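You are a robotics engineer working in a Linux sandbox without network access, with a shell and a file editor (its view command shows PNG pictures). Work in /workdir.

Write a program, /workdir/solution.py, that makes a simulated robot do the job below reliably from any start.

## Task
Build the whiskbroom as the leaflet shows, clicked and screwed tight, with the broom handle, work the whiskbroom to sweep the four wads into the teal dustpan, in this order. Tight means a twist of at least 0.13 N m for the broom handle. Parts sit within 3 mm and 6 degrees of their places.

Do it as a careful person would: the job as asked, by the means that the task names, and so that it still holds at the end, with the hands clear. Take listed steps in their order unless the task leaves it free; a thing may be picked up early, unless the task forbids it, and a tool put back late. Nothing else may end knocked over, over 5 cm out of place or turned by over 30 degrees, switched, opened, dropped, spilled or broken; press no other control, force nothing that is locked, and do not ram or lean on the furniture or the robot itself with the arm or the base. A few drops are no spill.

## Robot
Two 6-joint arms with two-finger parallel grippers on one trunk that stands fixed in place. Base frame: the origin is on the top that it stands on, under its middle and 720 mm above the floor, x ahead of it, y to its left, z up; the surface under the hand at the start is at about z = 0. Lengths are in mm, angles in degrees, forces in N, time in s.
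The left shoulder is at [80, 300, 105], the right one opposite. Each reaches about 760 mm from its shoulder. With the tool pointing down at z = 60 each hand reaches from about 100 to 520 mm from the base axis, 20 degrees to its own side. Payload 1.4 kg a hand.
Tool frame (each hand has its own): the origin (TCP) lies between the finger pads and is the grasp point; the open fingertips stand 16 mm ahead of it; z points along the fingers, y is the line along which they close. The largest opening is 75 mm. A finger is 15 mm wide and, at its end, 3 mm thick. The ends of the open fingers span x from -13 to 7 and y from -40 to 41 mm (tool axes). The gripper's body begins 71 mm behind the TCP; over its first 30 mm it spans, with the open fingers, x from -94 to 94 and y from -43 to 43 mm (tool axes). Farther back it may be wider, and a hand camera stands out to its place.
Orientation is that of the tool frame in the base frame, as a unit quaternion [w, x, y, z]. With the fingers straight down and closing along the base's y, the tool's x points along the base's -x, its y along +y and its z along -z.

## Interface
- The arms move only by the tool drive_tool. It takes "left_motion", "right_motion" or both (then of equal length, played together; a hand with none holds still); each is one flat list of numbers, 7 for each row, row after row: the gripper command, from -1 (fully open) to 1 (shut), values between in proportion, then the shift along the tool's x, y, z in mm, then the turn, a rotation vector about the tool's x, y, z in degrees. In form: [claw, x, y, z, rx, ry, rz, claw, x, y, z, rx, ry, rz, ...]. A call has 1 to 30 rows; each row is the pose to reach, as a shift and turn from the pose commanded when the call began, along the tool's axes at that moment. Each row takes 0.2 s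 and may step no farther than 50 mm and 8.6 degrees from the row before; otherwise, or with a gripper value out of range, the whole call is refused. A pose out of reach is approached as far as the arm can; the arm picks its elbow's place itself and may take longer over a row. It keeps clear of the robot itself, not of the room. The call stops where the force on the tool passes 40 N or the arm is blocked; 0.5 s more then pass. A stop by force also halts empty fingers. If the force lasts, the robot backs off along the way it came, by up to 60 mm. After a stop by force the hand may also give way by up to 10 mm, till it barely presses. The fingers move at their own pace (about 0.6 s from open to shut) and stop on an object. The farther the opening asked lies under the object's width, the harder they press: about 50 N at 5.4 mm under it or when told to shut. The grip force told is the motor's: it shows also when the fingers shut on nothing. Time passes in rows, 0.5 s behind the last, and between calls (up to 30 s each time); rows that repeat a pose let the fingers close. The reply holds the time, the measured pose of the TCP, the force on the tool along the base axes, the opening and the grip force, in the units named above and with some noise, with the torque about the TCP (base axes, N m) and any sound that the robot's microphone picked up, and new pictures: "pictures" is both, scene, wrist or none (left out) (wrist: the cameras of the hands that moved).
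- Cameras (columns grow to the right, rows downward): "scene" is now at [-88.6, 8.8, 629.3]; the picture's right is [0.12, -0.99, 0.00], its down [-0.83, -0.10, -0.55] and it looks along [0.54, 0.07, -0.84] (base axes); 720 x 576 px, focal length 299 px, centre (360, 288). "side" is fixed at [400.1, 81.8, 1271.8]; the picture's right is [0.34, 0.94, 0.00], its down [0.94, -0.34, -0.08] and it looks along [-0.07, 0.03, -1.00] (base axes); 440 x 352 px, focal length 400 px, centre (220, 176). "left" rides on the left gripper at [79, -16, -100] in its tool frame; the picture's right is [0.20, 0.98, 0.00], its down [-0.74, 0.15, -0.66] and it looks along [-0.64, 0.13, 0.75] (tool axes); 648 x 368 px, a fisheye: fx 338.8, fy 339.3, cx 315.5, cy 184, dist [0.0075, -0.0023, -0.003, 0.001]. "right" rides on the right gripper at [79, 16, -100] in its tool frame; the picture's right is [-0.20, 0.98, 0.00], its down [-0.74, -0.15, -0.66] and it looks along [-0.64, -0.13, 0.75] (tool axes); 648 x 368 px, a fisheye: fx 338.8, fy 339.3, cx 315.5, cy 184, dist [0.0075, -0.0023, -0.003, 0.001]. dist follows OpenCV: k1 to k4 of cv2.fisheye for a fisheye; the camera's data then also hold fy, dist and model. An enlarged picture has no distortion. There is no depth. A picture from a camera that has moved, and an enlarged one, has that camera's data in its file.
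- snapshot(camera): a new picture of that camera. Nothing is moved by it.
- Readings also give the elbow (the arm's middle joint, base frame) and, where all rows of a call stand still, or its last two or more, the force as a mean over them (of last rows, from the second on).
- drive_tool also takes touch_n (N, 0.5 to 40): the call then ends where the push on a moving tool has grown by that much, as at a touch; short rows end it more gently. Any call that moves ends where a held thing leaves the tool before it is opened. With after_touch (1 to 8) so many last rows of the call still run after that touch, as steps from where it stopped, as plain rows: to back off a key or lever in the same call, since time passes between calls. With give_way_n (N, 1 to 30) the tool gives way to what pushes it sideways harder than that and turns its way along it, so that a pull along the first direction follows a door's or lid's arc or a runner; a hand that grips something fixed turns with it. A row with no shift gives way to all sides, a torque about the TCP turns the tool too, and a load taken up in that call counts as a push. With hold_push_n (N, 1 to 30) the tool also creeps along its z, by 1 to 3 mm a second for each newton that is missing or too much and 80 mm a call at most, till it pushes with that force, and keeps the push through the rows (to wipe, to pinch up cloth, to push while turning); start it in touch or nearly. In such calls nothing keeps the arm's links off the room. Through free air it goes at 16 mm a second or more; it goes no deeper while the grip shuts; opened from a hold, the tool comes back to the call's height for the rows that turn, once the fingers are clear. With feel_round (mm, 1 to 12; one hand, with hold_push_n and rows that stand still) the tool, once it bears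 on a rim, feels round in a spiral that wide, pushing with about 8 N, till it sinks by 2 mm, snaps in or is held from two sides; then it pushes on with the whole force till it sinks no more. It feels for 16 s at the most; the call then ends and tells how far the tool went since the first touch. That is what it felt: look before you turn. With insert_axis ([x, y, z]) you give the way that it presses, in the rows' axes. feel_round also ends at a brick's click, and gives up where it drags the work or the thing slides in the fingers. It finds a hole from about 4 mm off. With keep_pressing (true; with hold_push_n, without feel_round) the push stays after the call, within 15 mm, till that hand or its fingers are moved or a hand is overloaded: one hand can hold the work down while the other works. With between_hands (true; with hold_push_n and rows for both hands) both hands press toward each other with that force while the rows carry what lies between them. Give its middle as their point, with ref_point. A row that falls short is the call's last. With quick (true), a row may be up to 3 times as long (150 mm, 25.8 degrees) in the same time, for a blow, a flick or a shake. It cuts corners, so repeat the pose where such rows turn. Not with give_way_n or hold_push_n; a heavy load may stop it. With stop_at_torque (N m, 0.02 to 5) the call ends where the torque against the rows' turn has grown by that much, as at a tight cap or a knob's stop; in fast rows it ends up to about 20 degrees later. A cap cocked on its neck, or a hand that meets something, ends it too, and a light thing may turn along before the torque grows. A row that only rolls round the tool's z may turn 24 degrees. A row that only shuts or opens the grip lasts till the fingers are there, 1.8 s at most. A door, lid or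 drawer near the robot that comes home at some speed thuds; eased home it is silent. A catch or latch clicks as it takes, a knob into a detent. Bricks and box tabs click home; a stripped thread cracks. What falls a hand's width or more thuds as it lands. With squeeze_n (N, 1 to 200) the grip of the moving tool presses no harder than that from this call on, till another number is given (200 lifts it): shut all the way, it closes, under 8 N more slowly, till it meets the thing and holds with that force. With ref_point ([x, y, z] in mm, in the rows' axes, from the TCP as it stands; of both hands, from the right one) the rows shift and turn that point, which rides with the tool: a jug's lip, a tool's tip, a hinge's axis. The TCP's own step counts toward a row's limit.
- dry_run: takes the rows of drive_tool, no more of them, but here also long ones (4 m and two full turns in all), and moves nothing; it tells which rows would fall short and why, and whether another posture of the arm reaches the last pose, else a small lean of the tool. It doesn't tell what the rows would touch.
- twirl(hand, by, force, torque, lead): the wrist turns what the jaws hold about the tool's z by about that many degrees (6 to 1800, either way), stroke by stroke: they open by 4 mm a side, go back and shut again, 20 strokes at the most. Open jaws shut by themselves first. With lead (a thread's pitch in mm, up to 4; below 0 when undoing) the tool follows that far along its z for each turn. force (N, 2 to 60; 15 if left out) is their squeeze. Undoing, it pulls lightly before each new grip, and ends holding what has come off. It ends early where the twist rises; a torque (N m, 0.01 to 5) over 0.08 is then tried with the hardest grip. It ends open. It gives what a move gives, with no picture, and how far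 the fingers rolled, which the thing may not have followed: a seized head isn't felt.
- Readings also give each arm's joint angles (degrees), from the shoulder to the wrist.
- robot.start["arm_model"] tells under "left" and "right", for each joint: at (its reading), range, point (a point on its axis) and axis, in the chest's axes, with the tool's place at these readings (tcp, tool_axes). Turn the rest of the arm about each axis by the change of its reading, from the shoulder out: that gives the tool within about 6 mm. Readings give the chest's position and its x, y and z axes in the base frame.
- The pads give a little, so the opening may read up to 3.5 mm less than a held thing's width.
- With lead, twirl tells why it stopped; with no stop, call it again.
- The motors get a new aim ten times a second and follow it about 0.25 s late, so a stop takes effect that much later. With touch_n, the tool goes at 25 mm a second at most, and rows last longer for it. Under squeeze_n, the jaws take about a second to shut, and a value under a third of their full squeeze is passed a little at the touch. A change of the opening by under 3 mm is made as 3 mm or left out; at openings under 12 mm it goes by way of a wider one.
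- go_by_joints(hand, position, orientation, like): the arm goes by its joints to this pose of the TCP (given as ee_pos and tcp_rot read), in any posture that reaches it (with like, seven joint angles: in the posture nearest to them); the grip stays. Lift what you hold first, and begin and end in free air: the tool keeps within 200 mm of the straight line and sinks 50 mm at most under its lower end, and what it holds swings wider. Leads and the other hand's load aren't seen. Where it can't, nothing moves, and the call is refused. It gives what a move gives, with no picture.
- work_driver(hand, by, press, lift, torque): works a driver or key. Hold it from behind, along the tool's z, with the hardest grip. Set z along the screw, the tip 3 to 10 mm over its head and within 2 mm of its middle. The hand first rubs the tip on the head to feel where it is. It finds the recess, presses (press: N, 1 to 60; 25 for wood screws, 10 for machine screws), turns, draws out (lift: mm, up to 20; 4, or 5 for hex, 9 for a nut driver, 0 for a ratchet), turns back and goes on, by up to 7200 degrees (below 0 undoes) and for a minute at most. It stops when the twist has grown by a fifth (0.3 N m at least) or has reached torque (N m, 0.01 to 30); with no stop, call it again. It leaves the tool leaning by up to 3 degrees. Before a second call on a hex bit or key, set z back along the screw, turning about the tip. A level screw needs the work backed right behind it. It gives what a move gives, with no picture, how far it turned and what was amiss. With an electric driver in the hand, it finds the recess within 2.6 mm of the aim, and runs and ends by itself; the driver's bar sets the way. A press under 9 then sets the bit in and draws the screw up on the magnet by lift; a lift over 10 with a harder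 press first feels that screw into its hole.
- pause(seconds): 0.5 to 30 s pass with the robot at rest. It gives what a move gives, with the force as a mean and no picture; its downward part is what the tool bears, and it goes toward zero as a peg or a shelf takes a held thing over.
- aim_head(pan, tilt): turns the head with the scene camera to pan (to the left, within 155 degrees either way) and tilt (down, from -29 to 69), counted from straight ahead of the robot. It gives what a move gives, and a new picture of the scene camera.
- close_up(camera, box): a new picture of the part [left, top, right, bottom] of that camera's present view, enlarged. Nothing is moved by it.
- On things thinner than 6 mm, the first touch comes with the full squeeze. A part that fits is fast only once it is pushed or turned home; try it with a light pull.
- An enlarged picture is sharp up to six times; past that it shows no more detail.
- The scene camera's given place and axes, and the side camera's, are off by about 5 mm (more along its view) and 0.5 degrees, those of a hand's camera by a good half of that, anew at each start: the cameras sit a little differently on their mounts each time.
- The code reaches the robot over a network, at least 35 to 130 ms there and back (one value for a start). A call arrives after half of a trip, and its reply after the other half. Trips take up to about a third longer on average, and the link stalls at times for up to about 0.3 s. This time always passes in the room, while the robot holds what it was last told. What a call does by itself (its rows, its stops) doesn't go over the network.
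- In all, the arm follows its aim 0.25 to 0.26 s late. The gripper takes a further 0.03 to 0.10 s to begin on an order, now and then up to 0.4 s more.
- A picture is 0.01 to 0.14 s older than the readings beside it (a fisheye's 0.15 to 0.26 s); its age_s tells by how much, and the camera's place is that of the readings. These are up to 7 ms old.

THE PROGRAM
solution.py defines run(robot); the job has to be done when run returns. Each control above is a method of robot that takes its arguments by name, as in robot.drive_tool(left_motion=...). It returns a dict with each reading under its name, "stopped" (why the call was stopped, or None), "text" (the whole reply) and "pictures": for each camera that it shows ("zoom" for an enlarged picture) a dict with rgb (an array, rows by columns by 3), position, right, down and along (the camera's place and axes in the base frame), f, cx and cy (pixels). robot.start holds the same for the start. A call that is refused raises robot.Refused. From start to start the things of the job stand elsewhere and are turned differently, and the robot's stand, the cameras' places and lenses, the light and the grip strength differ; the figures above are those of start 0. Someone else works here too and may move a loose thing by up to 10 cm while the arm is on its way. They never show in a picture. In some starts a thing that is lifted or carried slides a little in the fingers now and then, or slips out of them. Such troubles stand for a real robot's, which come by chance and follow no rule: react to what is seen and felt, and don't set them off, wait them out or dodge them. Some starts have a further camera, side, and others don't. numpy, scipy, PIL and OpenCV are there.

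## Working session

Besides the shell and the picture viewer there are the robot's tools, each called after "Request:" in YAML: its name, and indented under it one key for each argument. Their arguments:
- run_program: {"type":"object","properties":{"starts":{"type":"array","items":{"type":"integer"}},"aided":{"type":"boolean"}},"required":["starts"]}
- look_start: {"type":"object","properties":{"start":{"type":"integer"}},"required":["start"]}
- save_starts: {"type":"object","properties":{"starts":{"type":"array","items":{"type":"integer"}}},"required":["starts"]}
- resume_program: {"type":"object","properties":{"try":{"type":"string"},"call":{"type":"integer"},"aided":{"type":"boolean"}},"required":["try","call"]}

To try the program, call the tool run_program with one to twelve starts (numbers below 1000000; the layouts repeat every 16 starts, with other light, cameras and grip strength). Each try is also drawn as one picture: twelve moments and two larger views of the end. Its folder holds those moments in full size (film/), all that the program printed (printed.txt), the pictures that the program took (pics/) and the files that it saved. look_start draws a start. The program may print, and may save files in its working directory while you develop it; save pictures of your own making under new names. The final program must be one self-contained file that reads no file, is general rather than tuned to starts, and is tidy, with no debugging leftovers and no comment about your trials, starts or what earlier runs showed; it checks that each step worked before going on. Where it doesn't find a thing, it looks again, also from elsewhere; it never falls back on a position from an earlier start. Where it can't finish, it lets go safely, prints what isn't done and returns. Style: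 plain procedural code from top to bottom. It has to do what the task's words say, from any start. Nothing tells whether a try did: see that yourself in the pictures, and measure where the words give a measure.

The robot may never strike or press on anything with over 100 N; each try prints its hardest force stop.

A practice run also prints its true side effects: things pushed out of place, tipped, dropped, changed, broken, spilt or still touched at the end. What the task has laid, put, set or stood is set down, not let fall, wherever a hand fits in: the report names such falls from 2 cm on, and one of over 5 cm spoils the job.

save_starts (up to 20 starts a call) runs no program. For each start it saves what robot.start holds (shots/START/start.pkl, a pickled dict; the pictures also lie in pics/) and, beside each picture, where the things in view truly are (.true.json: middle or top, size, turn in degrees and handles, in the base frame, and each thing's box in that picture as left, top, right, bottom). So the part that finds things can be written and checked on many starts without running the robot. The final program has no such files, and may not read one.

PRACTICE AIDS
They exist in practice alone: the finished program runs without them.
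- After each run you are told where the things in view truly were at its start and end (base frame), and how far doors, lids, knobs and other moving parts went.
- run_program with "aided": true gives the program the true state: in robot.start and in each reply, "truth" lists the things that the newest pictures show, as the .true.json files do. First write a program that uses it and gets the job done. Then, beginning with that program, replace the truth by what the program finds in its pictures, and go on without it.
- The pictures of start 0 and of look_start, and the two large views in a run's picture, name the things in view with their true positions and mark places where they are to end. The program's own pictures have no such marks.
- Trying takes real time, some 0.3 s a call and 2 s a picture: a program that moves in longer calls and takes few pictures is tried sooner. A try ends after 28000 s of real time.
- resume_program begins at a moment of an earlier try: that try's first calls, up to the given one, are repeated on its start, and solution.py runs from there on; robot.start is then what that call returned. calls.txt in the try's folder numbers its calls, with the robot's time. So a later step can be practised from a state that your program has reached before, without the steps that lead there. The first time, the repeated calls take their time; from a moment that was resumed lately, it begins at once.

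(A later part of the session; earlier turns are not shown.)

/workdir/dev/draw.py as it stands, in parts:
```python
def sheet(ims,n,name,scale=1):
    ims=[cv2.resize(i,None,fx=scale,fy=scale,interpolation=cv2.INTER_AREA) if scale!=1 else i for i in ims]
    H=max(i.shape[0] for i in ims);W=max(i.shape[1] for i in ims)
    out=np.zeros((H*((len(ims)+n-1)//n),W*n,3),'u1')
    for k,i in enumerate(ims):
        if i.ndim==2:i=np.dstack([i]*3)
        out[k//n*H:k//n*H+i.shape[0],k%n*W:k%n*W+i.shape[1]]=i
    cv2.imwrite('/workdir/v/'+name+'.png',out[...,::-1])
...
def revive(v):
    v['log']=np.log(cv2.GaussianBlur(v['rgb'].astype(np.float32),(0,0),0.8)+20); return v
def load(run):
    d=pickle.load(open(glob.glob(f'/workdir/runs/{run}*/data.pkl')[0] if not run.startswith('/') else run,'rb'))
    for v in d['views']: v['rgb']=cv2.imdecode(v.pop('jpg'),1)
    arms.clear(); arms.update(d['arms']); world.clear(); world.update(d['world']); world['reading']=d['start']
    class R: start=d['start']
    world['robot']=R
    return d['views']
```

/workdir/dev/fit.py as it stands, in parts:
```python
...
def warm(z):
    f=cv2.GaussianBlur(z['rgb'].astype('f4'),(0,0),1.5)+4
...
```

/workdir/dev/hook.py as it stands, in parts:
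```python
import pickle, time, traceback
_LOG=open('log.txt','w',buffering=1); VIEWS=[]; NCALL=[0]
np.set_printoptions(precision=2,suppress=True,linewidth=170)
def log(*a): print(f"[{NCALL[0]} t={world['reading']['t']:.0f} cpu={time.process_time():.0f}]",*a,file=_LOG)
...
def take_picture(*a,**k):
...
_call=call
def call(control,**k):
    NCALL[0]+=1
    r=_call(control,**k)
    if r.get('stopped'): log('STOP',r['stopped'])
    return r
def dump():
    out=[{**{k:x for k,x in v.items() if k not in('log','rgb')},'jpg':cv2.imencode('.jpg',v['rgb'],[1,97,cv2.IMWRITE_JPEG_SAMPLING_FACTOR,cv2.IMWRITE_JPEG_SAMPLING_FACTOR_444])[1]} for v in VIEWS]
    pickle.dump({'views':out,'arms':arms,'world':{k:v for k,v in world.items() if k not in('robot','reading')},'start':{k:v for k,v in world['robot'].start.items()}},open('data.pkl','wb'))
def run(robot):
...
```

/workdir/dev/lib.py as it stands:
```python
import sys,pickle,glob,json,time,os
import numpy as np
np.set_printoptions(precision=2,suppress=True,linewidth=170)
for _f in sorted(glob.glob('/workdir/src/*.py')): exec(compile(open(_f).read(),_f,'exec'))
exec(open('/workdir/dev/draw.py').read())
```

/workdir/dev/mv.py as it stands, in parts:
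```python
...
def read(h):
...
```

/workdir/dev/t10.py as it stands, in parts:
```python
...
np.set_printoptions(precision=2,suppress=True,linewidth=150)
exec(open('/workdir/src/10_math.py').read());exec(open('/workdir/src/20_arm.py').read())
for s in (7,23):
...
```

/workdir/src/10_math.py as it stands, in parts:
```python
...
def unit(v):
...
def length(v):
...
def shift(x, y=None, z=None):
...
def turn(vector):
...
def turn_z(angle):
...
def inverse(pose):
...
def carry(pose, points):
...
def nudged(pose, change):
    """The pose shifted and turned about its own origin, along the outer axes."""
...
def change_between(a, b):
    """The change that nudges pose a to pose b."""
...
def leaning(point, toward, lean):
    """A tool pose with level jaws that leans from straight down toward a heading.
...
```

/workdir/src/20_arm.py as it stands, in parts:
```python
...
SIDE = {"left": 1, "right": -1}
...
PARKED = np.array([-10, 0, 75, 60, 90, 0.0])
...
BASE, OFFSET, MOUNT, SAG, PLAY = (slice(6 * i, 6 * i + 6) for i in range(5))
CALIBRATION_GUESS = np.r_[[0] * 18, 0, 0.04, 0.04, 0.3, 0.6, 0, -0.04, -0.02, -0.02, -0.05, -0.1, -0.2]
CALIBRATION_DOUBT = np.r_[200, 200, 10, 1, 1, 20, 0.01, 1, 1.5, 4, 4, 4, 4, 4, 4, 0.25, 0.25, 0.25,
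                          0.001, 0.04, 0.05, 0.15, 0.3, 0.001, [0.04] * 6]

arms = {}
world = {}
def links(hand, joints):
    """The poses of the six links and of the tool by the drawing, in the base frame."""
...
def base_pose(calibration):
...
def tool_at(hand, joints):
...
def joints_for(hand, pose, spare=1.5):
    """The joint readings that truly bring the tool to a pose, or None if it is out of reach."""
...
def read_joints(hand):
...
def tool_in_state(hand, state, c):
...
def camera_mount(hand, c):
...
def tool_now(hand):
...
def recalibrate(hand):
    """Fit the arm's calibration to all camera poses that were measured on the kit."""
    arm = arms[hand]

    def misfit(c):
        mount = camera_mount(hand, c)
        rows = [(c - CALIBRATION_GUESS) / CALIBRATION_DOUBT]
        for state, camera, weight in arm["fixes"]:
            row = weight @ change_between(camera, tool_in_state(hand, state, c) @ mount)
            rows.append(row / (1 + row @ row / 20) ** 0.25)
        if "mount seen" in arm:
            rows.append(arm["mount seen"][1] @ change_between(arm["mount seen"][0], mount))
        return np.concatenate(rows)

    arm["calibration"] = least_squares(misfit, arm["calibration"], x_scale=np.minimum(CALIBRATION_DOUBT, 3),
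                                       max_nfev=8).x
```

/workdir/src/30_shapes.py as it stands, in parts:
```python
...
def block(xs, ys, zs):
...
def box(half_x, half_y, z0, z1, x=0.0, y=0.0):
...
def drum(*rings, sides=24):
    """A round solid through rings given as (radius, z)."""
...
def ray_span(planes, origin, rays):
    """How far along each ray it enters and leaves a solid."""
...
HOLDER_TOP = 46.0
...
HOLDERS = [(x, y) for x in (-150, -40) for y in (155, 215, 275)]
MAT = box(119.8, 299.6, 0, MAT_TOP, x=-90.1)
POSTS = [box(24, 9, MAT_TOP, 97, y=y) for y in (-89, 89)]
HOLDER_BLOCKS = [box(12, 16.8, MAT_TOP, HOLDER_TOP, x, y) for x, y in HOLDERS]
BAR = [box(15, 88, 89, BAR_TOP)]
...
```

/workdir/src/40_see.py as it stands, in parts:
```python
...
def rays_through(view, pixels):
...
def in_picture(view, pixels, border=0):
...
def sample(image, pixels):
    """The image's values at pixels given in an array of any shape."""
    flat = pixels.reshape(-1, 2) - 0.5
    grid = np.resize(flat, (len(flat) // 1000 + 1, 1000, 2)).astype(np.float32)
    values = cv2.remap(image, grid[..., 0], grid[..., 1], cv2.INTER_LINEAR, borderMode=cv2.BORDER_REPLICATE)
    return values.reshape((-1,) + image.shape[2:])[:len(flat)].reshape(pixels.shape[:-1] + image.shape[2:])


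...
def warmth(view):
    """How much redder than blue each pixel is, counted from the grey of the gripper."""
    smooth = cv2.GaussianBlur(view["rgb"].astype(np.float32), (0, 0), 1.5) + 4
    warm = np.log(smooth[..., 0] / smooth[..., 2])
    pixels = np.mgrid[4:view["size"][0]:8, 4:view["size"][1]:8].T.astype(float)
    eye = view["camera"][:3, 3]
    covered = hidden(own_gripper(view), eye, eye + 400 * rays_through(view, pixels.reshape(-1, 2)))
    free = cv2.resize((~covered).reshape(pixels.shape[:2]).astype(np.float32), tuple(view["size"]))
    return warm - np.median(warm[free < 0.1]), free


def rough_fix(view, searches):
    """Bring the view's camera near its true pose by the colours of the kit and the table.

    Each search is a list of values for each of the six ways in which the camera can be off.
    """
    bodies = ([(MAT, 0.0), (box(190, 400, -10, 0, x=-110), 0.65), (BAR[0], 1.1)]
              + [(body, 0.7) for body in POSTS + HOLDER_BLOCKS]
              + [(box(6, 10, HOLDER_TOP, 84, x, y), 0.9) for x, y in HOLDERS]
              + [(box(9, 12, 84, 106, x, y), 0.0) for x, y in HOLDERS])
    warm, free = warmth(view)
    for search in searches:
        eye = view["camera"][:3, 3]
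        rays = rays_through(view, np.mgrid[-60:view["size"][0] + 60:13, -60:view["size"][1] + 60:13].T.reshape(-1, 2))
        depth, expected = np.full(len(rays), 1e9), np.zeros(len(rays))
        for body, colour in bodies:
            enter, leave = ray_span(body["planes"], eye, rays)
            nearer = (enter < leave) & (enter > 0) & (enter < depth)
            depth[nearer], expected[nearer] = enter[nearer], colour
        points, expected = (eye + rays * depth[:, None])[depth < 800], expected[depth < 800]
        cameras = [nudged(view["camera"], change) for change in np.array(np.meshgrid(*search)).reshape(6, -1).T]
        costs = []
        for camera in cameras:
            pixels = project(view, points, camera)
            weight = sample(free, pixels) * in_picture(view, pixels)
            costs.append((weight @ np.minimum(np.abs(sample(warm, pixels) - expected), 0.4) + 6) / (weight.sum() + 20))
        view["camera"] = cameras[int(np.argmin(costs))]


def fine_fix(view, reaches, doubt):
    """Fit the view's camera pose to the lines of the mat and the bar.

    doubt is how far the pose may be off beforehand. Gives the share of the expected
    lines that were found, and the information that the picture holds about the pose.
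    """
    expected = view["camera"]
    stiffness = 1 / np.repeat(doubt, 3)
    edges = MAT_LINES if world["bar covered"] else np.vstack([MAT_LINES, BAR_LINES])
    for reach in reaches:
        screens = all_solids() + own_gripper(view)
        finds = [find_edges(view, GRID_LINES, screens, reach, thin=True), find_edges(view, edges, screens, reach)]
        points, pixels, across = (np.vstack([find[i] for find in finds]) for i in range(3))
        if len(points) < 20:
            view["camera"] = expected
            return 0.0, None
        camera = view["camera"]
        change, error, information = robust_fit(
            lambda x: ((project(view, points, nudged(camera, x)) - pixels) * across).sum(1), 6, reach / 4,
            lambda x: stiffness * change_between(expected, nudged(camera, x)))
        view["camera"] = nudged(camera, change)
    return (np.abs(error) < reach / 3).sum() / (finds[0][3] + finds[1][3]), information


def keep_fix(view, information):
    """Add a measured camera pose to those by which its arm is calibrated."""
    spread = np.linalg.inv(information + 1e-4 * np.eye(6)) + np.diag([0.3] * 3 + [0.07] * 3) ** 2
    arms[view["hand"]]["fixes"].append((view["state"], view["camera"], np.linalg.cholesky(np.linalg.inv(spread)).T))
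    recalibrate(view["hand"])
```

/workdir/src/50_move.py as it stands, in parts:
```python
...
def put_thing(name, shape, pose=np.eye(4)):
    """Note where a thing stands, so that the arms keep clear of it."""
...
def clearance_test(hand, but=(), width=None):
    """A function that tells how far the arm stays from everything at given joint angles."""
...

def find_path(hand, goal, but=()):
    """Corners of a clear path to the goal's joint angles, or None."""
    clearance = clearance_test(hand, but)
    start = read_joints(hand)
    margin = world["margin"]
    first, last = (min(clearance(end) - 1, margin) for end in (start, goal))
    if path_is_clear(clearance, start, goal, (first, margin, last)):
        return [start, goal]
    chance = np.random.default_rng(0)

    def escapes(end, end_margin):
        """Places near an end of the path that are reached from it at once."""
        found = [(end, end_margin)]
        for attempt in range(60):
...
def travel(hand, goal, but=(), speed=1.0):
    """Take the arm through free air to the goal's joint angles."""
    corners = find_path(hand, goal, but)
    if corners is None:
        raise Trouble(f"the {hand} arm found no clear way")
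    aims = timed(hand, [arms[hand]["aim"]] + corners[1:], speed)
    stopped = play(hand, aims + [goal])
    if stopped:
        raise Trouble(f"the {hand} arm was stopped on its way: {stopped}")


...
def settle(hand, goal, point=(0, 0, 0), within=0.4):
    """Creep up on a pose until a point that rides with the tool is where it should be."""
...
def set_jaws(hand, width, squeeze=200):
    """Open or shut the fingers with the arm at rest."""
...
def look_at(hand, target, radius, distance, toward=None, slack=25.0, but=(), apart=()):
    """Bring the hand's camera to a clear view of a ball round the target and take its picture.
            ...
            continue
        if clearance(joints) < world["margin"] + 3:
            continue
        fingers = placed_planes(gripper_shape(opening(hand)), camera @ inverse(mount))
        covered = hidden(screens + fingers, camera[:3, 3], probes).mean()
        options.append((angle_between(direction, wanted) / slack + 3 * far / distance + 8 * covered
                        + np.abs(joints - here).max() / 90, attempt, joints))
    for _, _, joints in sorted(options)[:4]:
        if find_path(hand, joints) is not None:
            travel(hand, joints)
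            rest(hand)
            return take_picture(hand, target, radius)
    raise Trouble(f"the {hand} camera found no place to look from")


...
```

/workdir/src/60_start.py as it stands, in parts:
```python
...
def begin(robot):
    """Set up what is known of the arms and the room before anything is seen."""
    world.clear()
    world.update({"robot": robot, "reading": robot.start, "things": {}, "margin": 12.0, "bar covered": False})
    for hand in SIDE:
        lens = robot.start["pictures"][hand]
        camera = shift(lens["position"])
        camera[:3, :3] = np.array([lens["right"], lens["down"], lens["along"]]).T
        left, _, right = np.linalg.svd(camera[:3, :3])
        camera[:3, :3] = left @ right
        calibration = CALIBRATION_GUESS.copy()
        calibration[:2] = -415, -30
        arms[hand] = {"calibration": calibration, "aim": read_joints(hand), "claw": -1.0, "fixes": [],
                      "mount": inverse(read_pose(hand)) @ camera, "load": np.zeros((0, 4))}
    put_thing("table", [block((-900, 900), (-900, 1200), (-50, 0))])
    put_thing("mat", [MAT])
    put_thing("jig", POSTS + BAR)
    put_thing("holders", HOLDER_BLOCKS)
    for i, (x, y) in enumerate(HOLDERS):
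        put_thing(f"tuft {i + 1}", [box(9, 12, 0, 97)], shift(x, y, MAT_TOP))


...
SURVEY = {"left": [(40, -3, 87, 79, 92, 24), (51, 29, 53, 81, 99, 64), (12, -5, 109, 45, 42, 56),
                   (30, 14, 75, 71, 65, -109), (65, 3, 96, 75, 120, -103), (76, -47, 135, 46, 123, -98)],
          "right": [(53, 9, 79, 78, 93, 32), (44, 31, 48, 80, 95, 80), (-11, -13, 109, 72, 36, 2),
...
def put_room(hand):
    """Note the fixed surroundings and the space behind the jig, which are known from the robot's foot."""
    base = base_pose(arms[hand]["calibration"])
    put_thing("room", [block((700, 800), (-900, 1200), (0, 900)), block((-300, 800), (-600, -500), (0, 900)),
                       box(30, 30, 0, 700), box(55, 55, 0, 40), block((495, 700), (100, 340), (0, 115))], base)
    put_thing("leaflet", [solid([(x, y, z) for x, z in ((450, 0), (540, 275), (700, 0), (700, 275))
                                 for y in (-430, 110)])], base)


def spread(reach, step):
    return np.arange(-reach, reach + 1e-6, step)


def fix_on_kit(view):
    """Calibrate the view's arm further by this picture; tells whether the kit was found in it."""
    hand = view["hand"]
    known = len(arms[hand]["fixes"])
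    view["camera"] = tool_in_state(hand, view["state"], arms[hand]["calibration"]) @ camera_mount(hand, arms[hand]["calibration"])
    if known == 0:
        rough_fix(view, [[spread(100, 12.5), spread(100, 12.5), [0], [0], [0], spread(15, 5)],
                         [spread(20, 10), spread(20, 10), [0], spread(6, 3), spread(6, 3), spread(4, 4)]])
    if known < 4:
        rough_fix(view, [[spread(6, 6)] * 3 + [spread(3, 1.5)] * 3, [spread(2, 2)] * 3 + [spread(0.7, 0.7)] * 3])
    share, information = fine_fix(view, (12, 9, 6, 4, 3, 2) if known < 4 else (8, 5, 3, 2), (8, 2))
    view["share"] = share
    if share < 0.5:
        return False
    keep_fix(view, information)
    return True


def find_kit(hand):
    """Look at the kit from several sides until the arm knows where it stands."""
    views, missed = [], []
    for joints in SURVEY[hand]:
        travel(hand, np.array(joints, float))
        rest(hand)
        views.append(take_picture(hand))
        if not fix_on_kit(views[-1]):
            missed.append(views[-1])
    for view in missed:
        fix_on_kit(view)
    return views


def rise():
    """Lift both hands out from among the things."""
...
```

```bash
cd /workdir; python3 - <<'E'
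p='/workdir/src/40_see.py'; s=open(p).read()
a=s.index("def rough_fix"); b=s.index("def fine_fix")
s=s[:a]+'''def colour_costs(view, changes):
    """How badly the colours of the kit and the table fit the picture if its camera is nudged in these ways."""
    bodies = ([(MAT, 0.0), (box(190, 400, -10, 0, x=-110), 0.65), (BAR[0], 1.1)]
              + [(body, 0.7) for body in POSTS + HOLDER_BLOCKS]
              + [(box(6, 10, HOLDER_TOP, 84, x, y), 0.9) for x, y in HOLDERS]
              + [(box(9, 12, 84, 106, x, y), 0.0) for x, y in HOLDERS])
    if "warmth" not in view:
        view["warmth"] = warmth(view)
    eye, axes = view["camera"][:3, 3], view["camera"][:3, :3]
    rays = rays_through(view, np.mgrid[-60:view["size"][0] + 60:6, -60:view["size"][1] + 60:6].T.reshape(-1, 2))
    depth, which = np.full(len(rays), 800.0), np.full(len(rays), -1)
    for i, (body, _) in enumerate(bodies):
        enter, leave = ray_span(body["planes"], eye, rays)
        nearer = (enter < leave) & (enter > 0) & (enter < depth)
        depth[nearer], which[nearer] = enter[nearer], i
    keep = np.random.default_rng(0).random(len(rays)) < np.select([which > 1, which >= 0], [0.4, 0.1], 0)
    points, expected = (rays * depth[:, None])[keep], np.array([colour for _, colour in bodies])[which[keep]]
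    costs = []
    for batch in np.array_split(changes, len(changes) // 200 + 1):
        seen = (points - batch[:, None, :3]) @ np.array([turn(change[3:])[:3, :3] @ axes for change in batch])
        pixels = seen[..., :2] / np.maximum(seen[..., 2:], 1) * view["f"] + view["centre"]
        values = sample(view["warmth"], pixels)
        weight = values[..., 1] * in_picture(view, pixels)
        costs.append(((weight * np.minimum(np.abs(values[..., 0] - expected), 0.4)).sum(1) + 12) / (weight.sum(1) + 40))
    return np.concatenate(costs)


def rough_fix(view, doubt):
    """Bring the view's camera near its true pose by colours; doubt is the covariance of its error."""
    chance = np.random.default_rng(0)
    for count in (3000, 1000, 600, 400, 400, 400):
        changes = chance.multivariate_normal(np.zeros(6), doubt, count)
        best = changes[np.argsort(colour_costs(view, changes))[:24]]
        view["camera"] = nudged(view["camera"], best[:8].mean(0))
        doubt = 1.3 * np.cov(best.T) + 0.05 * doubt


'''+s[b:]
s=s.replace("    return warm - np.median(warm[free < 0.1]), free\n","    return np.dstack([warm - np.median(warm[free < 0.1]), free])\n")
s=s.replace('"""How much redder than blue each pixel is, counted from the grey of the gripper."""','"""How much redder than blue each pixel is than the grey gripper, and whether it is free of the gripper."""')
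s=s.replace("    grid = np.resize(flat, (len(flat) // 1000 + 1, 1000, 2)).astype(np.float32)\n","    grid = np.zeros((len(flat) // 1000 + 1, 1000, 2), np.float32)\n    grid.reshape(-1, 2)[:len(flat)] = flat\n")
s=s.rstrip()+'''


def fix_on_kit(view):
    """Calibrate the view's arm further by this picture; tells whether the kit was found in it."""
    hand = view["hand"]
    known = len(arms[hand]["fixes"])
    view["camera"], doubt = expected_camera(hand, view["state"])
    if max(np.diag(doubt) / np.repeat([2.0, 0.4], 3) ** 2) > 1:
        rough_fix(view, 1.5 * doubt)
    share, information = fine_fix(view, (12, 9, 6, 4, 3, 2) if known < 4 else (8, 5, 3, 2), (8, 2))
    if not known and share > 0.3:
        squares = np.array([(x, y, 0, 0, 0, 0) for x in (-50, 0, 50) for y in (-100, -50, 0, 50, 100)])
        view["camera"] = nudged(view["camera"], squares[colour_costs(view, squares).argmin()])
        share, information = fine_fix(view, (6, 4, 3, 2), (8, 2))
    view["share"] = share
    if share < 0.6:
        view["camera"] = expected_camera(hand, view["state"])[0]
        return False
    keep_fix(view, information)
    return True


'''
open(p,'w').write(s)
p='/workdir/src/60_start.py'; s=open(p).read()
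a=s.index("def spread"); b=s.index("def find_kit")
s=s[:a]+s[b:]
s=s.replace('''"fixes": [],
''','''"fixes": [],
                      "doubt": np.diag(CALIBRATION_DOUBT ** 2), "first": read_joints(hand),
''')
s=s.replace('''    base = base_pose(arms[hand]["calibration"])
    put_thing("room"''','''    base = base_pose(arms[hand]["calibration"])
    first = arms[hand]["first"]
    base[:3, 3] += tool_at(hand, first)[:3, 3] - carry(base, links(hand, first)[-1][:3, 3])
    put_thing("room"''')
open(p,'w').write(s)
p='/workdir/src/20_arm.py'; s=open(p).read()
s=s.replace("np.r_[200, 200, 10, 1, 1, 20, 0.01, 1, 1.5, 4, 4, 4, 4, 4, 4,","np.r_[45, 40, 6, 0.7, 1, 5, 0.01, 0.7, 1, 4, 3, 4, 4, 2.5, 4,")
s=s.replace("0, 0.04, 0.04, 0.3, 0.6, 0, -0.04, -0.02, -0.02, -0.05, -0.1, -0.2]","0, 0.04, 0.03, 0.27, 0.65, 0, -0.1, -0.05, -0.02, -0.03, -0.03, -0.1]")
s=s.replace("0.001, 0.04, 0.05, 0.15, 0.3, 0.001, [0.04] * 6]","0.001, 0.02, 0.04, 0.1, 0.2, 0.001, [0.04] * 6]")
a=s.index('    arm["calibration"] = least_squares')
s=s[:a]+'''    fit = least_squares(misfit, arm["calibration"], x_scale=np.minimum(CALIBRATION_DOUBT, 3), max_nfev=8)
    arm["calibration"], arm["doubt"] = fit.x, np.linalg.inv(fit.jac.T @ fit.jac)


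def expected_camera(hand, state):
    """Where the calibration puts the hand's camera, and the covariance of that pose."""
    c = arms[hand]["calibration"]
    cameras = [tool_in_state(hand, state, c + d) @ camera_mount(hand, c + d)
               for d in np.vstack([np.zeros(len(c)), 0.001 * np.eye(len(c))])]
    slopes = np.array([change_between(cameras[0], camera) for camera in cameras[1:]]).T / 0.001
    return cameras[0], slopes @ arms[hand]["doubt"] @ slopes.T


'''
open(p,'w').write(s)
E
cat > dev/t14.py <<'E'
exec(open('/workdir/dev/lib.py').read())
for run in sys.argv[1:]:
    V=load(run); begin(world['robot'])
    for h in SIDE:
        t=time.time(); W=[revive(v) for v in V if v['hand']==h][:6]
        for v in W: fix_on_kit(v)
        c=arms[h]['calibration']; print(run,h,[round(float(v['share']),2) for v in W],inverse(base_pose(c))[:3,3].round(),c[7:15].round(1),round(time.time()-t))
E
(python3 dev/t14.py 007_start0 007_start3 007_start4 007_start6 007_start8 & python3 dev/t14.py 007_start9 007_start10 007_start11 008_start8 008_start9 008_start4; wait) 2>&1 | grep -v Warn
```

```text
007_start0 left [0.57, 0.63, 0.7, 0.43, 0.72, 0.59] [390.  40.  -7.] [ 0.1  0.6 -0.1 -0.5 -0.6 -0.9 -0.8  1.6] 5
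007_start0 right [0.64, 0.77, 0.65, 0.77, 0.69] [382.  41.  -1.] [-0.   0.3  2.5 -0.2  0.9  3.  -2.3 -4.5] 3
007_start3 left [0.65, 0.67, 0.69, 0.43, 0.72, 0.65] [421.  37.  -1.] [-0.6  0.4  1.7 -0.6 -2.4 -0.6  0.6  2.7] 5
007_start3 right [0.66, 0.72, 0.56, 0.63, 0.7] [432.  35.  -3.] [-0.1 -0.1 -0.1  0.8 -0.9 -4.5  1.4  1.4] 5
007_start4 left [0.68, 0.64, 0.71, 0.19, 0.73, 0.64] [471.  30.  -4.] [-0.4 -0.4 -4.6  1.2  2.5 -7.   2.3  6.4] 5
007_start4 right [0.65, 0.75, 0.6, 0.64, 0.69] [454.  34. -11.] [-0.1  0.8 -3.1 -0.8  3.4  5.8  1.3 -2.9] 3
007_start6 left [0.69, 0.77, 0.79, 0.68, 0.8, 0.77] [381.  36.   3.] [-0.2  0.4  4.2 -0.6  0.6 -4.1  2.2  2.2] 4
007_start6 right [0.74, 0.85, 0.67, 0.74, 0.8] [395.  41.  -5.] [ 0.5 -0.1  0.1 -2.4 -3.   0.6 -3.1  2.3] 3
007_start8 left [0.73, 0.75, 0.74, 0.39, 0.85, 0.77] [429.  34.   9.] [-0.6  0.2  8.1 -1.5  0.6 -2.2  0.7  9. ] 5
007_start8 right [0.66, 0.75, 0.62, 0.73, 0.72] [464.  44.  -5.] [-0.2  0.4 -0.8 -1.   2.7 -1.4 -2.5  0.4] 3
007_start9 left [0.62, 0.64, 0.68, 0.64, 0.69, 0.65] [416.  37.  -4.] [-0.2  0.3 -0.4  0.7  5.5  7.5 -0.9 -4.9] 4
007_start9 right [0.76, 0.84, 0.66, 0.73, 0.73] [418.  44.  -4.] [ 0.2 -0.2 -0.6 -0.2  7.6  2.7 -2.8  2.1] 3
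007_start10 left [0.6, 0.65, 0.66, 0.63, 0.79, 0.6] [406.  56.  -3.] [-0.   0.2 -0.5 -0.1 -0.  -2.7  2.   0.6] 4
007_start10 right [0.68, 0.8, 0.58, 0.74, 0.74] [397.  57.  -1.] [ 0.   0.   1.7 -1.2 -2.1 -0.6 -0.3  4.5] 4
007_start11 left [0.66, 0.68, 0.68, 0.68, 0.73, 0.64] [449.  -1.  -2.] [-0.4  0.3  0.   2.2 -1.6 -2.5 -0.1  4.6] 4
007_start11 right [0.73, 0.81, 0.73, 0.76, 0.76, 0.72] [450. -11.  -8.] [ 0.3  0.1 -0.6  1.7  4.4  1.3  3.2 -1.6] 3
008_start8 left [0.74, 0.8, 0.74, 0.43, 0.85, 0.76] [429.  34.   7.] [-0.5  0.4  7.9 -1.5  0.5 -1.9  0.7  8.9] 6
008_start8 right [0.65, 0.74, 0.61, 0.72, 0.72, 0.71] [464.  44.  -4.] [-0.2  0.2 -0.7 -0.9  2.6 -1.6 -2.4  0.9] 4
008_start9 left [0.62, 0.65, 0.69, 0.67, 0.73, 0.6] [416.  38.  -3.] [-0.3  0.2 -0.3  0.8  5.5  7.4 -0.8 -5.7] 4
008_start9 right [0.76, 0.83, 0.65, 0.73, 0.72, 0.74] [419.  44.  -3.] [ 0.6 -0.8 -0.3 -0.   7.4  2.8 -2.2  1.4] 3
008_start4 left [0.71, 0.65, 0.71, 0.23, 0.72, 0.63] [472.  30.  -2.] [-0.7 -0.4 -4.5  1.3  2.3 -7.4  2.   6.6] 5
008_start4 right [0.63, 0.74, 0.57, 0.67] [454.  36.  -6.] [-0.1  0.2 -2.9 -1.2  3.6  6.8  2.  -2.3] 3
```

```bash
cd /workdir; python3 - <<'E'
p='/workdir/src/40_see.py'; s=open(p).read()
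a=s.index("def fix_on_kit")
s=s[:a]+'''def fix_on_kit(view):
    """Calibrate the view's arm further by this picture; tells whether the kit was found in it."""
    hand = view["hand"]
    known = len(arms[hand]["fixes"])
    expected, doubt = expected_camera(hand, view["state"])
    view["camera"] = expected
    if max(np.diag(doubt) / np.repeat([2.5, 0.5], 3) ** 2) > 1:
        rough_fix(view, 1.5 * doubt)
    share, information = fine_fix(view, (12, 9, 6, 4, 3, 2) if known < 4 else (8, 5, 3, 2), (8, 2))
    if not known and share > 0.3:
        squares = np.array([(x, y, 0, 0, 0, 0) for x in (-50, 0, 50) for y in (-100, -50, 0, 50, 100)])
        view["camera"] = nudged(view["camera"], squares[colour_costs(view, squares).argmin()])
        share, information = fine_fix(view, (6, 4, 3, 2), (8, 2))
    view["share"] = share
    if share > 0.5:
        spread = np.linalg.inv(information + 1e-4 * np.eye(6)) + np.diag(np.repeat([0.35, 0.08], 3) ** 2)
        surprise = change_between(expected, view["camera"])
        if surprise @ np.linalg.solve(doubt + spread, surprise) < 70:
            arms[hand]["fixes"].append((view["state"], view["camera"], np.linalg.cholesky(np.linalg.inv(spread)).T))
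            recalibrate(hand)
            return True
    view["camera"] = expected
    return False


'''
a=s.index("def keep_fix"); b=s.index("def fix_on_kit"); s=s[:a]+s[b:]
open(p,'w').write(s)
p='/workdir/src/60_start.py'; s=open(p).read()
s=s.replace("(30, 14, 75, 71, 65, -109)","(22, 16, 80, 81, 72, -34)")
open(p,'w').write(s)
p='/workdir/src/50_move.py'; s=open(p).read()
s=s.replace('''def find_path(hand, goal, but=()):
    """Corners of a clear path to the goal's joint angles, or None."""
    clearance = clearance_test(hand, but)
    start = read_joints(hand)
    margin = world["margin"]
''','''def find_path(hand, goal, margin, but=()):
    """Corners of a clear path to the goal's joint angles, or None."""
    clearance = clearance_test(hand, but)
    start = read_joints(hand)
''')
s=s.replace("corners = find_path(hand, goal, but)\n",'corners = find_path(hand, goal, world["margin"], but) or find_path(hand, goal, world["margin"] / 3, but)\n')
s=s.replace("if find_path(hand, joints) is not None",'if find_path(hand, joints, world["margin"]) is not None')
s=s.replace("if attempt > 1000 and options","if attempt > 1000 and options")
open(p,'w').write(s)
p='/workdir/dev/hook.py'; s=open(p).read()
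s=s.replace("    if r.get('stopped')","    for t in r.get('truth') or []: TRUTH[t['name']+(str(round(t['centre'][0]/60))+str(round(t['centre'][1]/30)) if 'tuft' in t['name'] else '')]=t\n    if r.get('stopped')").replace("NCALL=[0]","NCALL=[0]; TRUTH={}")
s+='''def true_at(name):
    b=TRUTH['bristle bar']; return carry(inverse(shift(*b['centre'][:2],0)@turn_z(b['yaw']+90)),TRUTH[name]['centre'])
'''
s=s.replace("pickle.dump({'views':out,","pickle.dump({'views':out,'truth':TRUTH,")
open(p,'w').write(s)
E
cat > dev/e3.py <<'E'
def experiment(robot):
    begin(robot); world['margin']=25
    put_room('left'); rise()
    put_thing('loose',[block((-210,130),(-410,-110),(0,130))])
    for hand in SIDE:
        views=find_kit(hand); put_room(hand)
        log(hand,[round(float(v['share']),2) for v in views],len(arms[hand]['fixes']))
        travel(hand,PARKED)
    world['margin']=12; del world['things']['loose']
    log(list(TRUTH))
    P={}
    for name,r,h in(('broom collar',16,12),('grip sleeve',25,48),('broom shoulder',0,76),('broom handle',12,115),('hanging cap',16,26)):
        t=TRUTH[name]; c=true_at(name); P[name]=c
        if r: put_thing(name,[drum((r,0),(r,t['foot_top_z'][1]),sides=8)],shift(c[0],c[1],0))
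        else: put_thing(name,[box(85,42 if t['tilt']>30 else 16,0,t['foot_top_z'][1])],shift(c[0],c[1],0)@turn_z(t['yaw']-TRUTH['bristle bar']['yaw']-90))
    for name,rad,dist in(('broom collar',25,130),('grip sleeve',35,140),('broom shoulder',95,170),('broom handle',70,160),('hanging cap',25,130)):
        for d in ((0,0,-1),(1,0,-.5),(.3,1,-.5),(.3,-1,-.5)):
            try: v=look_at('right',P[name],rad,dist,d,slack=15,but=[name])
            except Trouble as e: log(e); continue
            v['tag']=name; v['target']=P[name]; log(name,unit(P[name]-v['camera'][:3,3]),length(P[name]-v['camera'][:3,3]))
            if d[2]==-1 and 'handle' in name: take_picture('right',P[name]+(0,0,57),20)['tag']='handle top'
            if 'shoulder' in name and TRUTH[name]['tilt']<30: take_picture('right',P[name]+(0,0,25),25)['tag']='stud'
            w=take_picture('right'); w['tag']='wide'; fix_on_kit(w); v['camera']=w['camera']
    travel('right',PARKED)
    if abs(TRUTH['bristle bar']['centre'][0]-392)>2: return
    for tgt,rad in(((-40,155,70),60),((0,0,95),100)):
        for d in ((0,0,-1),(1,0,-.3),(.3,1,-.3)):
            try: v=look_at('left',tgt,rad,150,d,slack=15,but=['jig','tuft 4'])
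            except Trouble as e: log(e); continue
            v['tag']='tuft' if rad==60 else 'bar'; w=take_picture('left'); w['tag']='wide'; fix_on_kit(w); v['camera']=w['camera']
    for pose,dirs in((leaning((-90,20,150),0,15),((0,1,0),(1,.5,-.1))),(leaning((-90,20,150),-90,15),((0,1,0),(.7,.7,0))),(leaning((-90,0,190),-60,70),((0,1,0),(0,.6,-1)))):
        travel('right',PARKED); travel('left',joints_for('left',pose)); log('settle',settle('left',pose))
        for d in dirs:
            v=look_at('right',carry(pose,(-20,0,-60)),130,240,d,slack=12); v['tag']='gripper'; v['other']=tool_now('left')
    for w in (75,20,0):
        set_jaws('left',w); take_picture('left',carry(tool_now('left'),(0,0,0)),60)['tag']='fingers'
E
./mk e3
```

```text
(no output)
```

Request:
run_program:
  starts: [1,3,10]
  aided: true

```text
start 1: the program ran to its end; ended at 358 s after 196 calls; force stops 0; side effects: none; picture: runs/009_start1/film.png
truly, at the start (base frame, mm): bristle bar middle [392.0, 36.0, 95.0], turned -89.0 degrees; broom collar middle [246.0, -154.0, 15.0], turned -104.0 degrees; grip sleeve middle [458.0, -228.0, 24.0], turned -178.0 degrees; bristle tuft middle [348.0, 311.0, 58.0], turned -89.0 degrees; bristle tuft middle [349.0, 251.0, 58.0], turned -89.0 degrees; bristle tuft middle [350.0, 191.0, 58.0], turned -89.0 degrees; bristle tuft middle [238.0, 309.0, 58.0], turned -89.0 degrees; bristle tuft middle [239.0, 249.0, 58.0], turned -89.0 degrees; bristle tuft middle [240.0, 189.0, 58.0], turned -89.0 degrees; broom shoulder middle [381.0, -177.0, 47.0], turned -89.0 degrees; broom handle middle [300.0, -155.0, 67.0], turned -89.0 degrees; hanging cap middle [253.0, -307.0, 13.0], turned -16.0 degrees; teal dustpan middle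 [514.0, 498.0, 32.0], turned -180.0 degrees; orange tissue wad middle [340.0, 446.0, 13.0], turned 157.0 degrees; red tissue wad middle [263.0, 437.0, 13.0], turned 15.0 degrees; small yellow t-shirt middle [606.0, 229.0, 32.0], its own corners (two of the hem, then the upper outer ends) [[527.0, 225.0, 1.0], [599.0, 233.0, 1.0], [655.0, 131.0, 1.0], [551.0, 306.0, 1.0]], the middle of its top edge [690.0, 206.0, 5.0], 21% lying open
truly, at the end (base frame, mm): bristle bar middle [392.0, 36.0, 95.0], turned -89.0 degrees; broom collar middle [246.0, -154.0, 15.0], turned -104.0 degrees; grip sleeve middle [458.0, -228.0, 24.0], turned -178.0 degrees; bristle tuft middle [348.0, 311.0, 58.0], turned -89.0 degrees; bristle tuft middle [349.0, 251.0, 58.0], turned -89.0 degrees; bristle tuft middle [350.0, 191.0, 58.0], turned -89.0 degrees; bristle tuft middle [238.0, 309.0, 58.0], turned -89.0 degrees; bristle tuft middle [239.0, 249.0, 58.0], turned -89.0 degrees; bristle tuft middle [240.0, 189.0, 58.0], turned -89.0 degrees; broom shoulder middle [381.0, -177.0, 47.0], turned -89.0 degrees; broom handle middle [300.0, -155.0, 67.0], turned -89.0 degrees; hanging cap middle [253.0, -307.0, 13.0], turned -16.0 degrees; teal dustpan middle [514.0, 498.0, 32.0], turned -180.0 degrees; grey project board middle [302.0, 35.0, 49.0], turned -89.0 degrees; whiskbroom leaflet middle [595.0, -146.0, 133.0], turned -89.0 degrees; small yellow t-shirt middle [606.0, 229.0, 32.0], its own corners (two of the hem, then the upper outer ends) [[527.0, 225.0, 1.0], [599.0, 233.0, 1.0], [655.0, 131.0, 1.0], [551.0, 306.0, 1.0]], the middle of its top edge [690.0, 206.0, 5.0], 21% lying open

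start 3: the program ran to its end; ended at 236 s after 128 calls; force stops 0; side effects: none; picture: runs/009_start3/film.png
truly, at the start (base frame, mm): bristle bar middle [432.0, 39.0, 95.0], turned -91.0 degrees; broom collar middle [286.0, -171.0, 15.0], turned -57.0 degrees; grip sleeve middle [365.0, -240.0, 33.0], turned 150.0 degrees; bristle tuft middle [397.0, 314.0, 58.0], turned -91.0 degrees; bristle tuft middle [396.0, 254.0, 58.0], turned -91.0 degrees; bristle tuft middle [395.0, 194.0, 58.0], turned -91.0 degrees; bristle tuft middle [288.0, 317.0, 58.0], turned -91.0 degrees; bristle tuft middle [286.0, 257.0, 58.0], turned -91.0 degrees; bristle tuft middle [285.0, 197.0, 58.0], turned -91.0 degrees; broom shoulder middle [435.0, -205.0, 23.0], turned 94.0 degrees; broom handle middle [333.0, -149.0, 67.0], turned -91.0 degrees; hanging cap middle [276.0, -287.0, 9.0], turned -160.0 degrees; teal dustpan middle [557.0, 549.0, 32.0], turned 97.0 degrees; orange tissue wad middle [364.0, 452.0, 13.0], turned 167.0 degrees; red tissue wad middle [288.0, 438.0, 13.0], turned 27.0 degrees; green tissue wad middle [295.0, 512.0, 13.0], turned 8.0 degrees
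truly, at the end (base frame, mm): bristle bar middle [432.0, 39.0, 95.0], turned -91.0 degrees; broom collar middle [286.0, -171.0, 15.0], turned -57.0 degrees; grip sleeve middle [365.0, -240.0, 33.0], turned 150.0 degrees; bristle tuft middle [397.0, 314.0, 58.0], turned -91.0 degrees; bristle tuft middle [396.0, 254.0, 58.0], turned -91.0 degrees; bristle tuft middle [395.0, 194.0, 58.0], turned -91.0 degrees; bristle tuft middle [288.0, 317.0, 58.0], turned -91.0 degrees; bristle tuft middle [286.0, 257.0, 58.0], turned -91.0 degrees; bristle tuft middle [285.0, 197.0, 58.0], turned -91.0 degrees; broom shoulder middle [435.0, -205.0, 23.0], turned 94.0 degrees; broom handle middle [333.0, -149.0, 67.0], turned -91.0 degrees; hanging cap middle [276.0, -287.0, 9.0], turned -160.0 degrees; teal dustpan middle [557.0, 549.0, 32.0], turned 97.0 degrees; orange tissue wad middle [364.0, 452.0, 13.0], turned 167.0 degrees; red tissue wad middle [288.0, 438.0, 13.0], turned 27.0 degrees; purple tissue wad middle [392.0, 540.0, 14.0], turned 5.0 degrees

start 10: the program ran to its end; ended at 237 s after 129 calls; force stops 0; side effects: none; picture: runs/009_start10/film.png
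truly, at the start (base frame, mm): bristle bar middle [408.0, 56.0, 95.0], turned -89.0 degrees; broom collar middle [390.0, -324.0, 6.0], turned -37.0 degrees; grip sleeve middle [465.0, -206.0, 12.0], turned 91.0 degrees; bristle tuft middle [365.0, 331.0, 58.0], turned -89.0 degrees; bristle tuft middle [366.0, 271.0, 58.0], turned -89.0 degrees; bristle tuft middle [366.0, 211.0, 58.0], turned -89.0 degrees; bristle tuft middle [255.0, 330.0, 58.0], turned -89.0 degrees; bristle tuft middle [256.0, 270.0, 58.0], turned -89.0 degrees; bristle tuft middle [256.0, 210.0, 58.0], turned -89.0 degrees; broom shoulder middle [251.0, -133.0, 23.0], turned -96.0 degrees; broom handle middle [315.0, -135.0, 67.0], turned -89.0 degrees; hanging cap middle [338.0, -350.0, 13.0], turned -75.0 degrees; teal dustpan middle [518.0, 510.0, 32.0], turned 166.0 degrees; orange tissue wad middle [327.0, 423.0, 13.0], turned 163.0 degrees; small yellow t-shirt middle [606.0, 229.0, 32.0], its own corners (two of the hem, then the upper outer ends) [[527.0, 225.0, 1.0], [599.0, 233.0, 1.0], [655.0, 131.0, 1.0], [551.0, 306.0, 1.0]], the middle of its top edge [690.0, 206.0, 5.0], 21% lying open; red tissue wad middle [235.0, 442.0, 13.0], turned -29.0 degrees
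truly, at the end (base frame, mm): bristle bar middle [408.0, 56.0, 95.0], turned -89.0 degrees; broom collar middle [390.0, -324.0, 6.0], turned -37.0 degrees; grip sleeve middle [465.0, -206.0, 12.0], turned 91.0 degrees; bristle tuft middle [365.0, 331.0, 58.0], turned -89.0 degrees; bristle tuft middle [366.0, 271.0, 58.0], turned -89.0 degrees; bristle tuft middle [366.0, 211.0, 58.0], turned -89.0 degrees; bristle tuft middle [255.0, 330.0, 58.0], turned -89.0 degrees; bristle tuft middle [256.0, 270.0, 58.0], turned -89.0 degrees; bristle tuft middle [256.0, 210.0, 58.0], turned -89.0 degrees; broom shoulder middle [261.0, -71.0, 23.0], turned -90.0 degrees; broom handle middle [315.0, -135.0, 67.0], turned -89.0 degrees; hanging cap middle [338.0, -350.0, 13.0], turned -75.0 degrees; teal dustpan middle [518.0, 510.0, 32.0], turned 166.0 degrees; orange tissue wad middle [327.0, 423.0, 13.0], turned 163.0 degrees; purple tissue wad middle [329.0, 522.0, 14.0], turned 6.0 degrees; small yellow t-shirt middle [606.0, 229.0, 32.0], its own corners (two of the hem, then the upper outer ends) [[527.0, 225.0, 1.0], [599.0, 233.0, 1.0], [655.0, 131.0, 1.0], [551.0, 306.0, 1.0]], the middle of its top edge [690.0, 206.0, 5.0], 21% lying open
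```

```bash
cd /workdir; cut -c1-150 runs/009_start1/log.txt; for d in runs/009*; do tail -3 $d/log.txt|cut -c1-200; done
```

```text
[20 t=33 cpu=4] left [0.7, 0.8, 0.84, 0.79, 0.75, 0.82] 6
[40 t=69 cpu=8] right [0.72, 0.83, 0.55, 0.67, 0.79, 0.62] 6
[41 t=75 cpu=8] ['bristle bar', 'broom collar', 'grip sleeve', 'bristle tuft610', 'bristle tuft68', 'bristle tuft66', 'bristle tuft410', 'bristle tuft
[44 t=83 cpu=10] broom collar [-0.08  0.07 -0.99] 147.6964932733568
[48 t=90 cpu=12] broom collar [ 0.92  0.19 -0.34] 134.8810885777432
[52 t=98 cpu=14] broom collar [ 0.33  0.86 -0.39] 138.8850274790609
[56 t=110 cpu=19] broom collar [ 0.43 -0.7  -0.57] 129.03842779902686
[60 t=119 cpu=22] grip sleeve [ 0.05  0.03 -1.  ] 199.2256136162727
[64 t=128 cpu=24] grip sleeve [ 0.9  -0.   -0.43] 158.46230571008786
[68 t=136 cpu=26] grip sleeve [ 0.25  0.84 -0.48] 221.3152138518897
[73 t=145 cpu=27] grip sleeve [ 0.49 -0.01 -0.87] 239.46865273668027
[77 t=151 cpu=29] broom shoulder [-0.01  0.14 -0.99] 156.46615592629865
[82 t=160 cpu=31] broom shoulder [ 0.84  0.1  -0.54] 168.77301904548267
[87 t=168 cpu=33] broom shoulder [ 0.09  0.93 -0.36] 165.21576583814416
[93 t=178 cpu=35] broom shoulder [ 0.43 -0.71 -0.56] 185.81704695470845
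[98 t=184 cpu=36] broom handle [-0.14  0.03 -0.99] 152.69795796217107
[103 t=191 cpu=38] broom handle [ 0.92  0.04 -0.39] 168.02665450838722
[107 t=198 cpu=39] broom handle [ 0.3   0.82 -0.48] 156.6639342693033
[111 t=206 cpu=41] broom handle [ 0.48 -0.76 -0.44] 170.96654995813938
[113 t=213 cpu=43] STOP stopped in row 17 (right hand): the arm was blocked; the commanded pose is now the measured one
[113 t=213 cpu=43] the right arm was stopped on its way: stopped in row 17 (right hand): the arm was blocked; the commanded pose is now the measured o
[116 t=219 cpu=45] hanging cap [ 0.49  0.2  -0.85] 165.23518799321937
[120 t=226 cpu=47] hanging cap [ 0.24  0.86 -0.45] 149.96621439159478
[124 t=237 cpu=51] hanging cap [ 0.35 -0.79 -0.51] 120.9549509921885
[158 t=291 cpu=59] settle 3.8976556140026966
[171 t=318 cpu=62] settle 0.7039096235810173
[184 t=343 cpu=64] settle 3.8129705436772965
[158 t=291 cpu=59] settle 3.8976556140026966
[171 t=318 cpu=62] settle 0.7039096235810173
[184 t=343 cpu=64] settle 3.8129705436772965
[119 t=222 cpu=44] hanging cap [ 0.85 -0.01 -0.52] 121.63848992822224
[123 t=227 cpu=45] hanging cap [ 0.45  0.68 -0.58] 122.80082717716546
[127 t=234 cpu=46] hanging cap [ 0.28 -0.81 -0.51] 147.56339959623924
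[118 t=216 cpu=41] hanging cap [ 0.71  0.34 -0.61] 156.47424433462808
[122 t=222 cpu=42] hanging cap [ 0.34  0.77 -0.54] 131.55873053502896
[126 t=232 cpu=45] hanging cap [ 0.27 -0.79 -0.56] 166.29046569715635
```

```bash
cd /workdir; cat > dev/t15.py <<'E'
exec(open('/workdir/dev/lib.py').read())
V=load(sys.argv[1]); tags=sys.argv[2].split(',')
W=[v for v in V if v.get('tag') in tags]
print([(V.index(v) if 0 else [id(x) for x in V].index(id(v)),v['tag'],round(v['f'])) for v in W])
sheet([v['rgb'] for v in W],int(sys.argv[3]),'a',float(sys.argv[4]))
E
python3 dev/t15.py 009_start1 "broom collar,grip sleeve,hanging cap,handle top,broom handle,stud" 5 0.5
```

```text
[(12, 'broom collar', 1644), (14, 'broom collar', 1411), (16, 'broom collar', 1422), (18, 'broom collar', 1264), (20, 'grip sleeve', 1334), (22, 'grip sleeve', 1309), (24, 'grip sleeve', 1879), (26, 'grip sleeve', 1566), (29, 'stud', 1594), (32, 'stud', 1643), (35, 'stud', 2003), (38, 'stud', 1850), (40, 'broom handle', 487), (41, 'handle top', 1032), (43, 'broom handle', 578), (45, 'broom handle', 635), (47, 'broom handle', 580), (49, 'hanging cap', 1669), (51, 'hanging cap', 1780), (53, 'hanging cap', 1129)]
```

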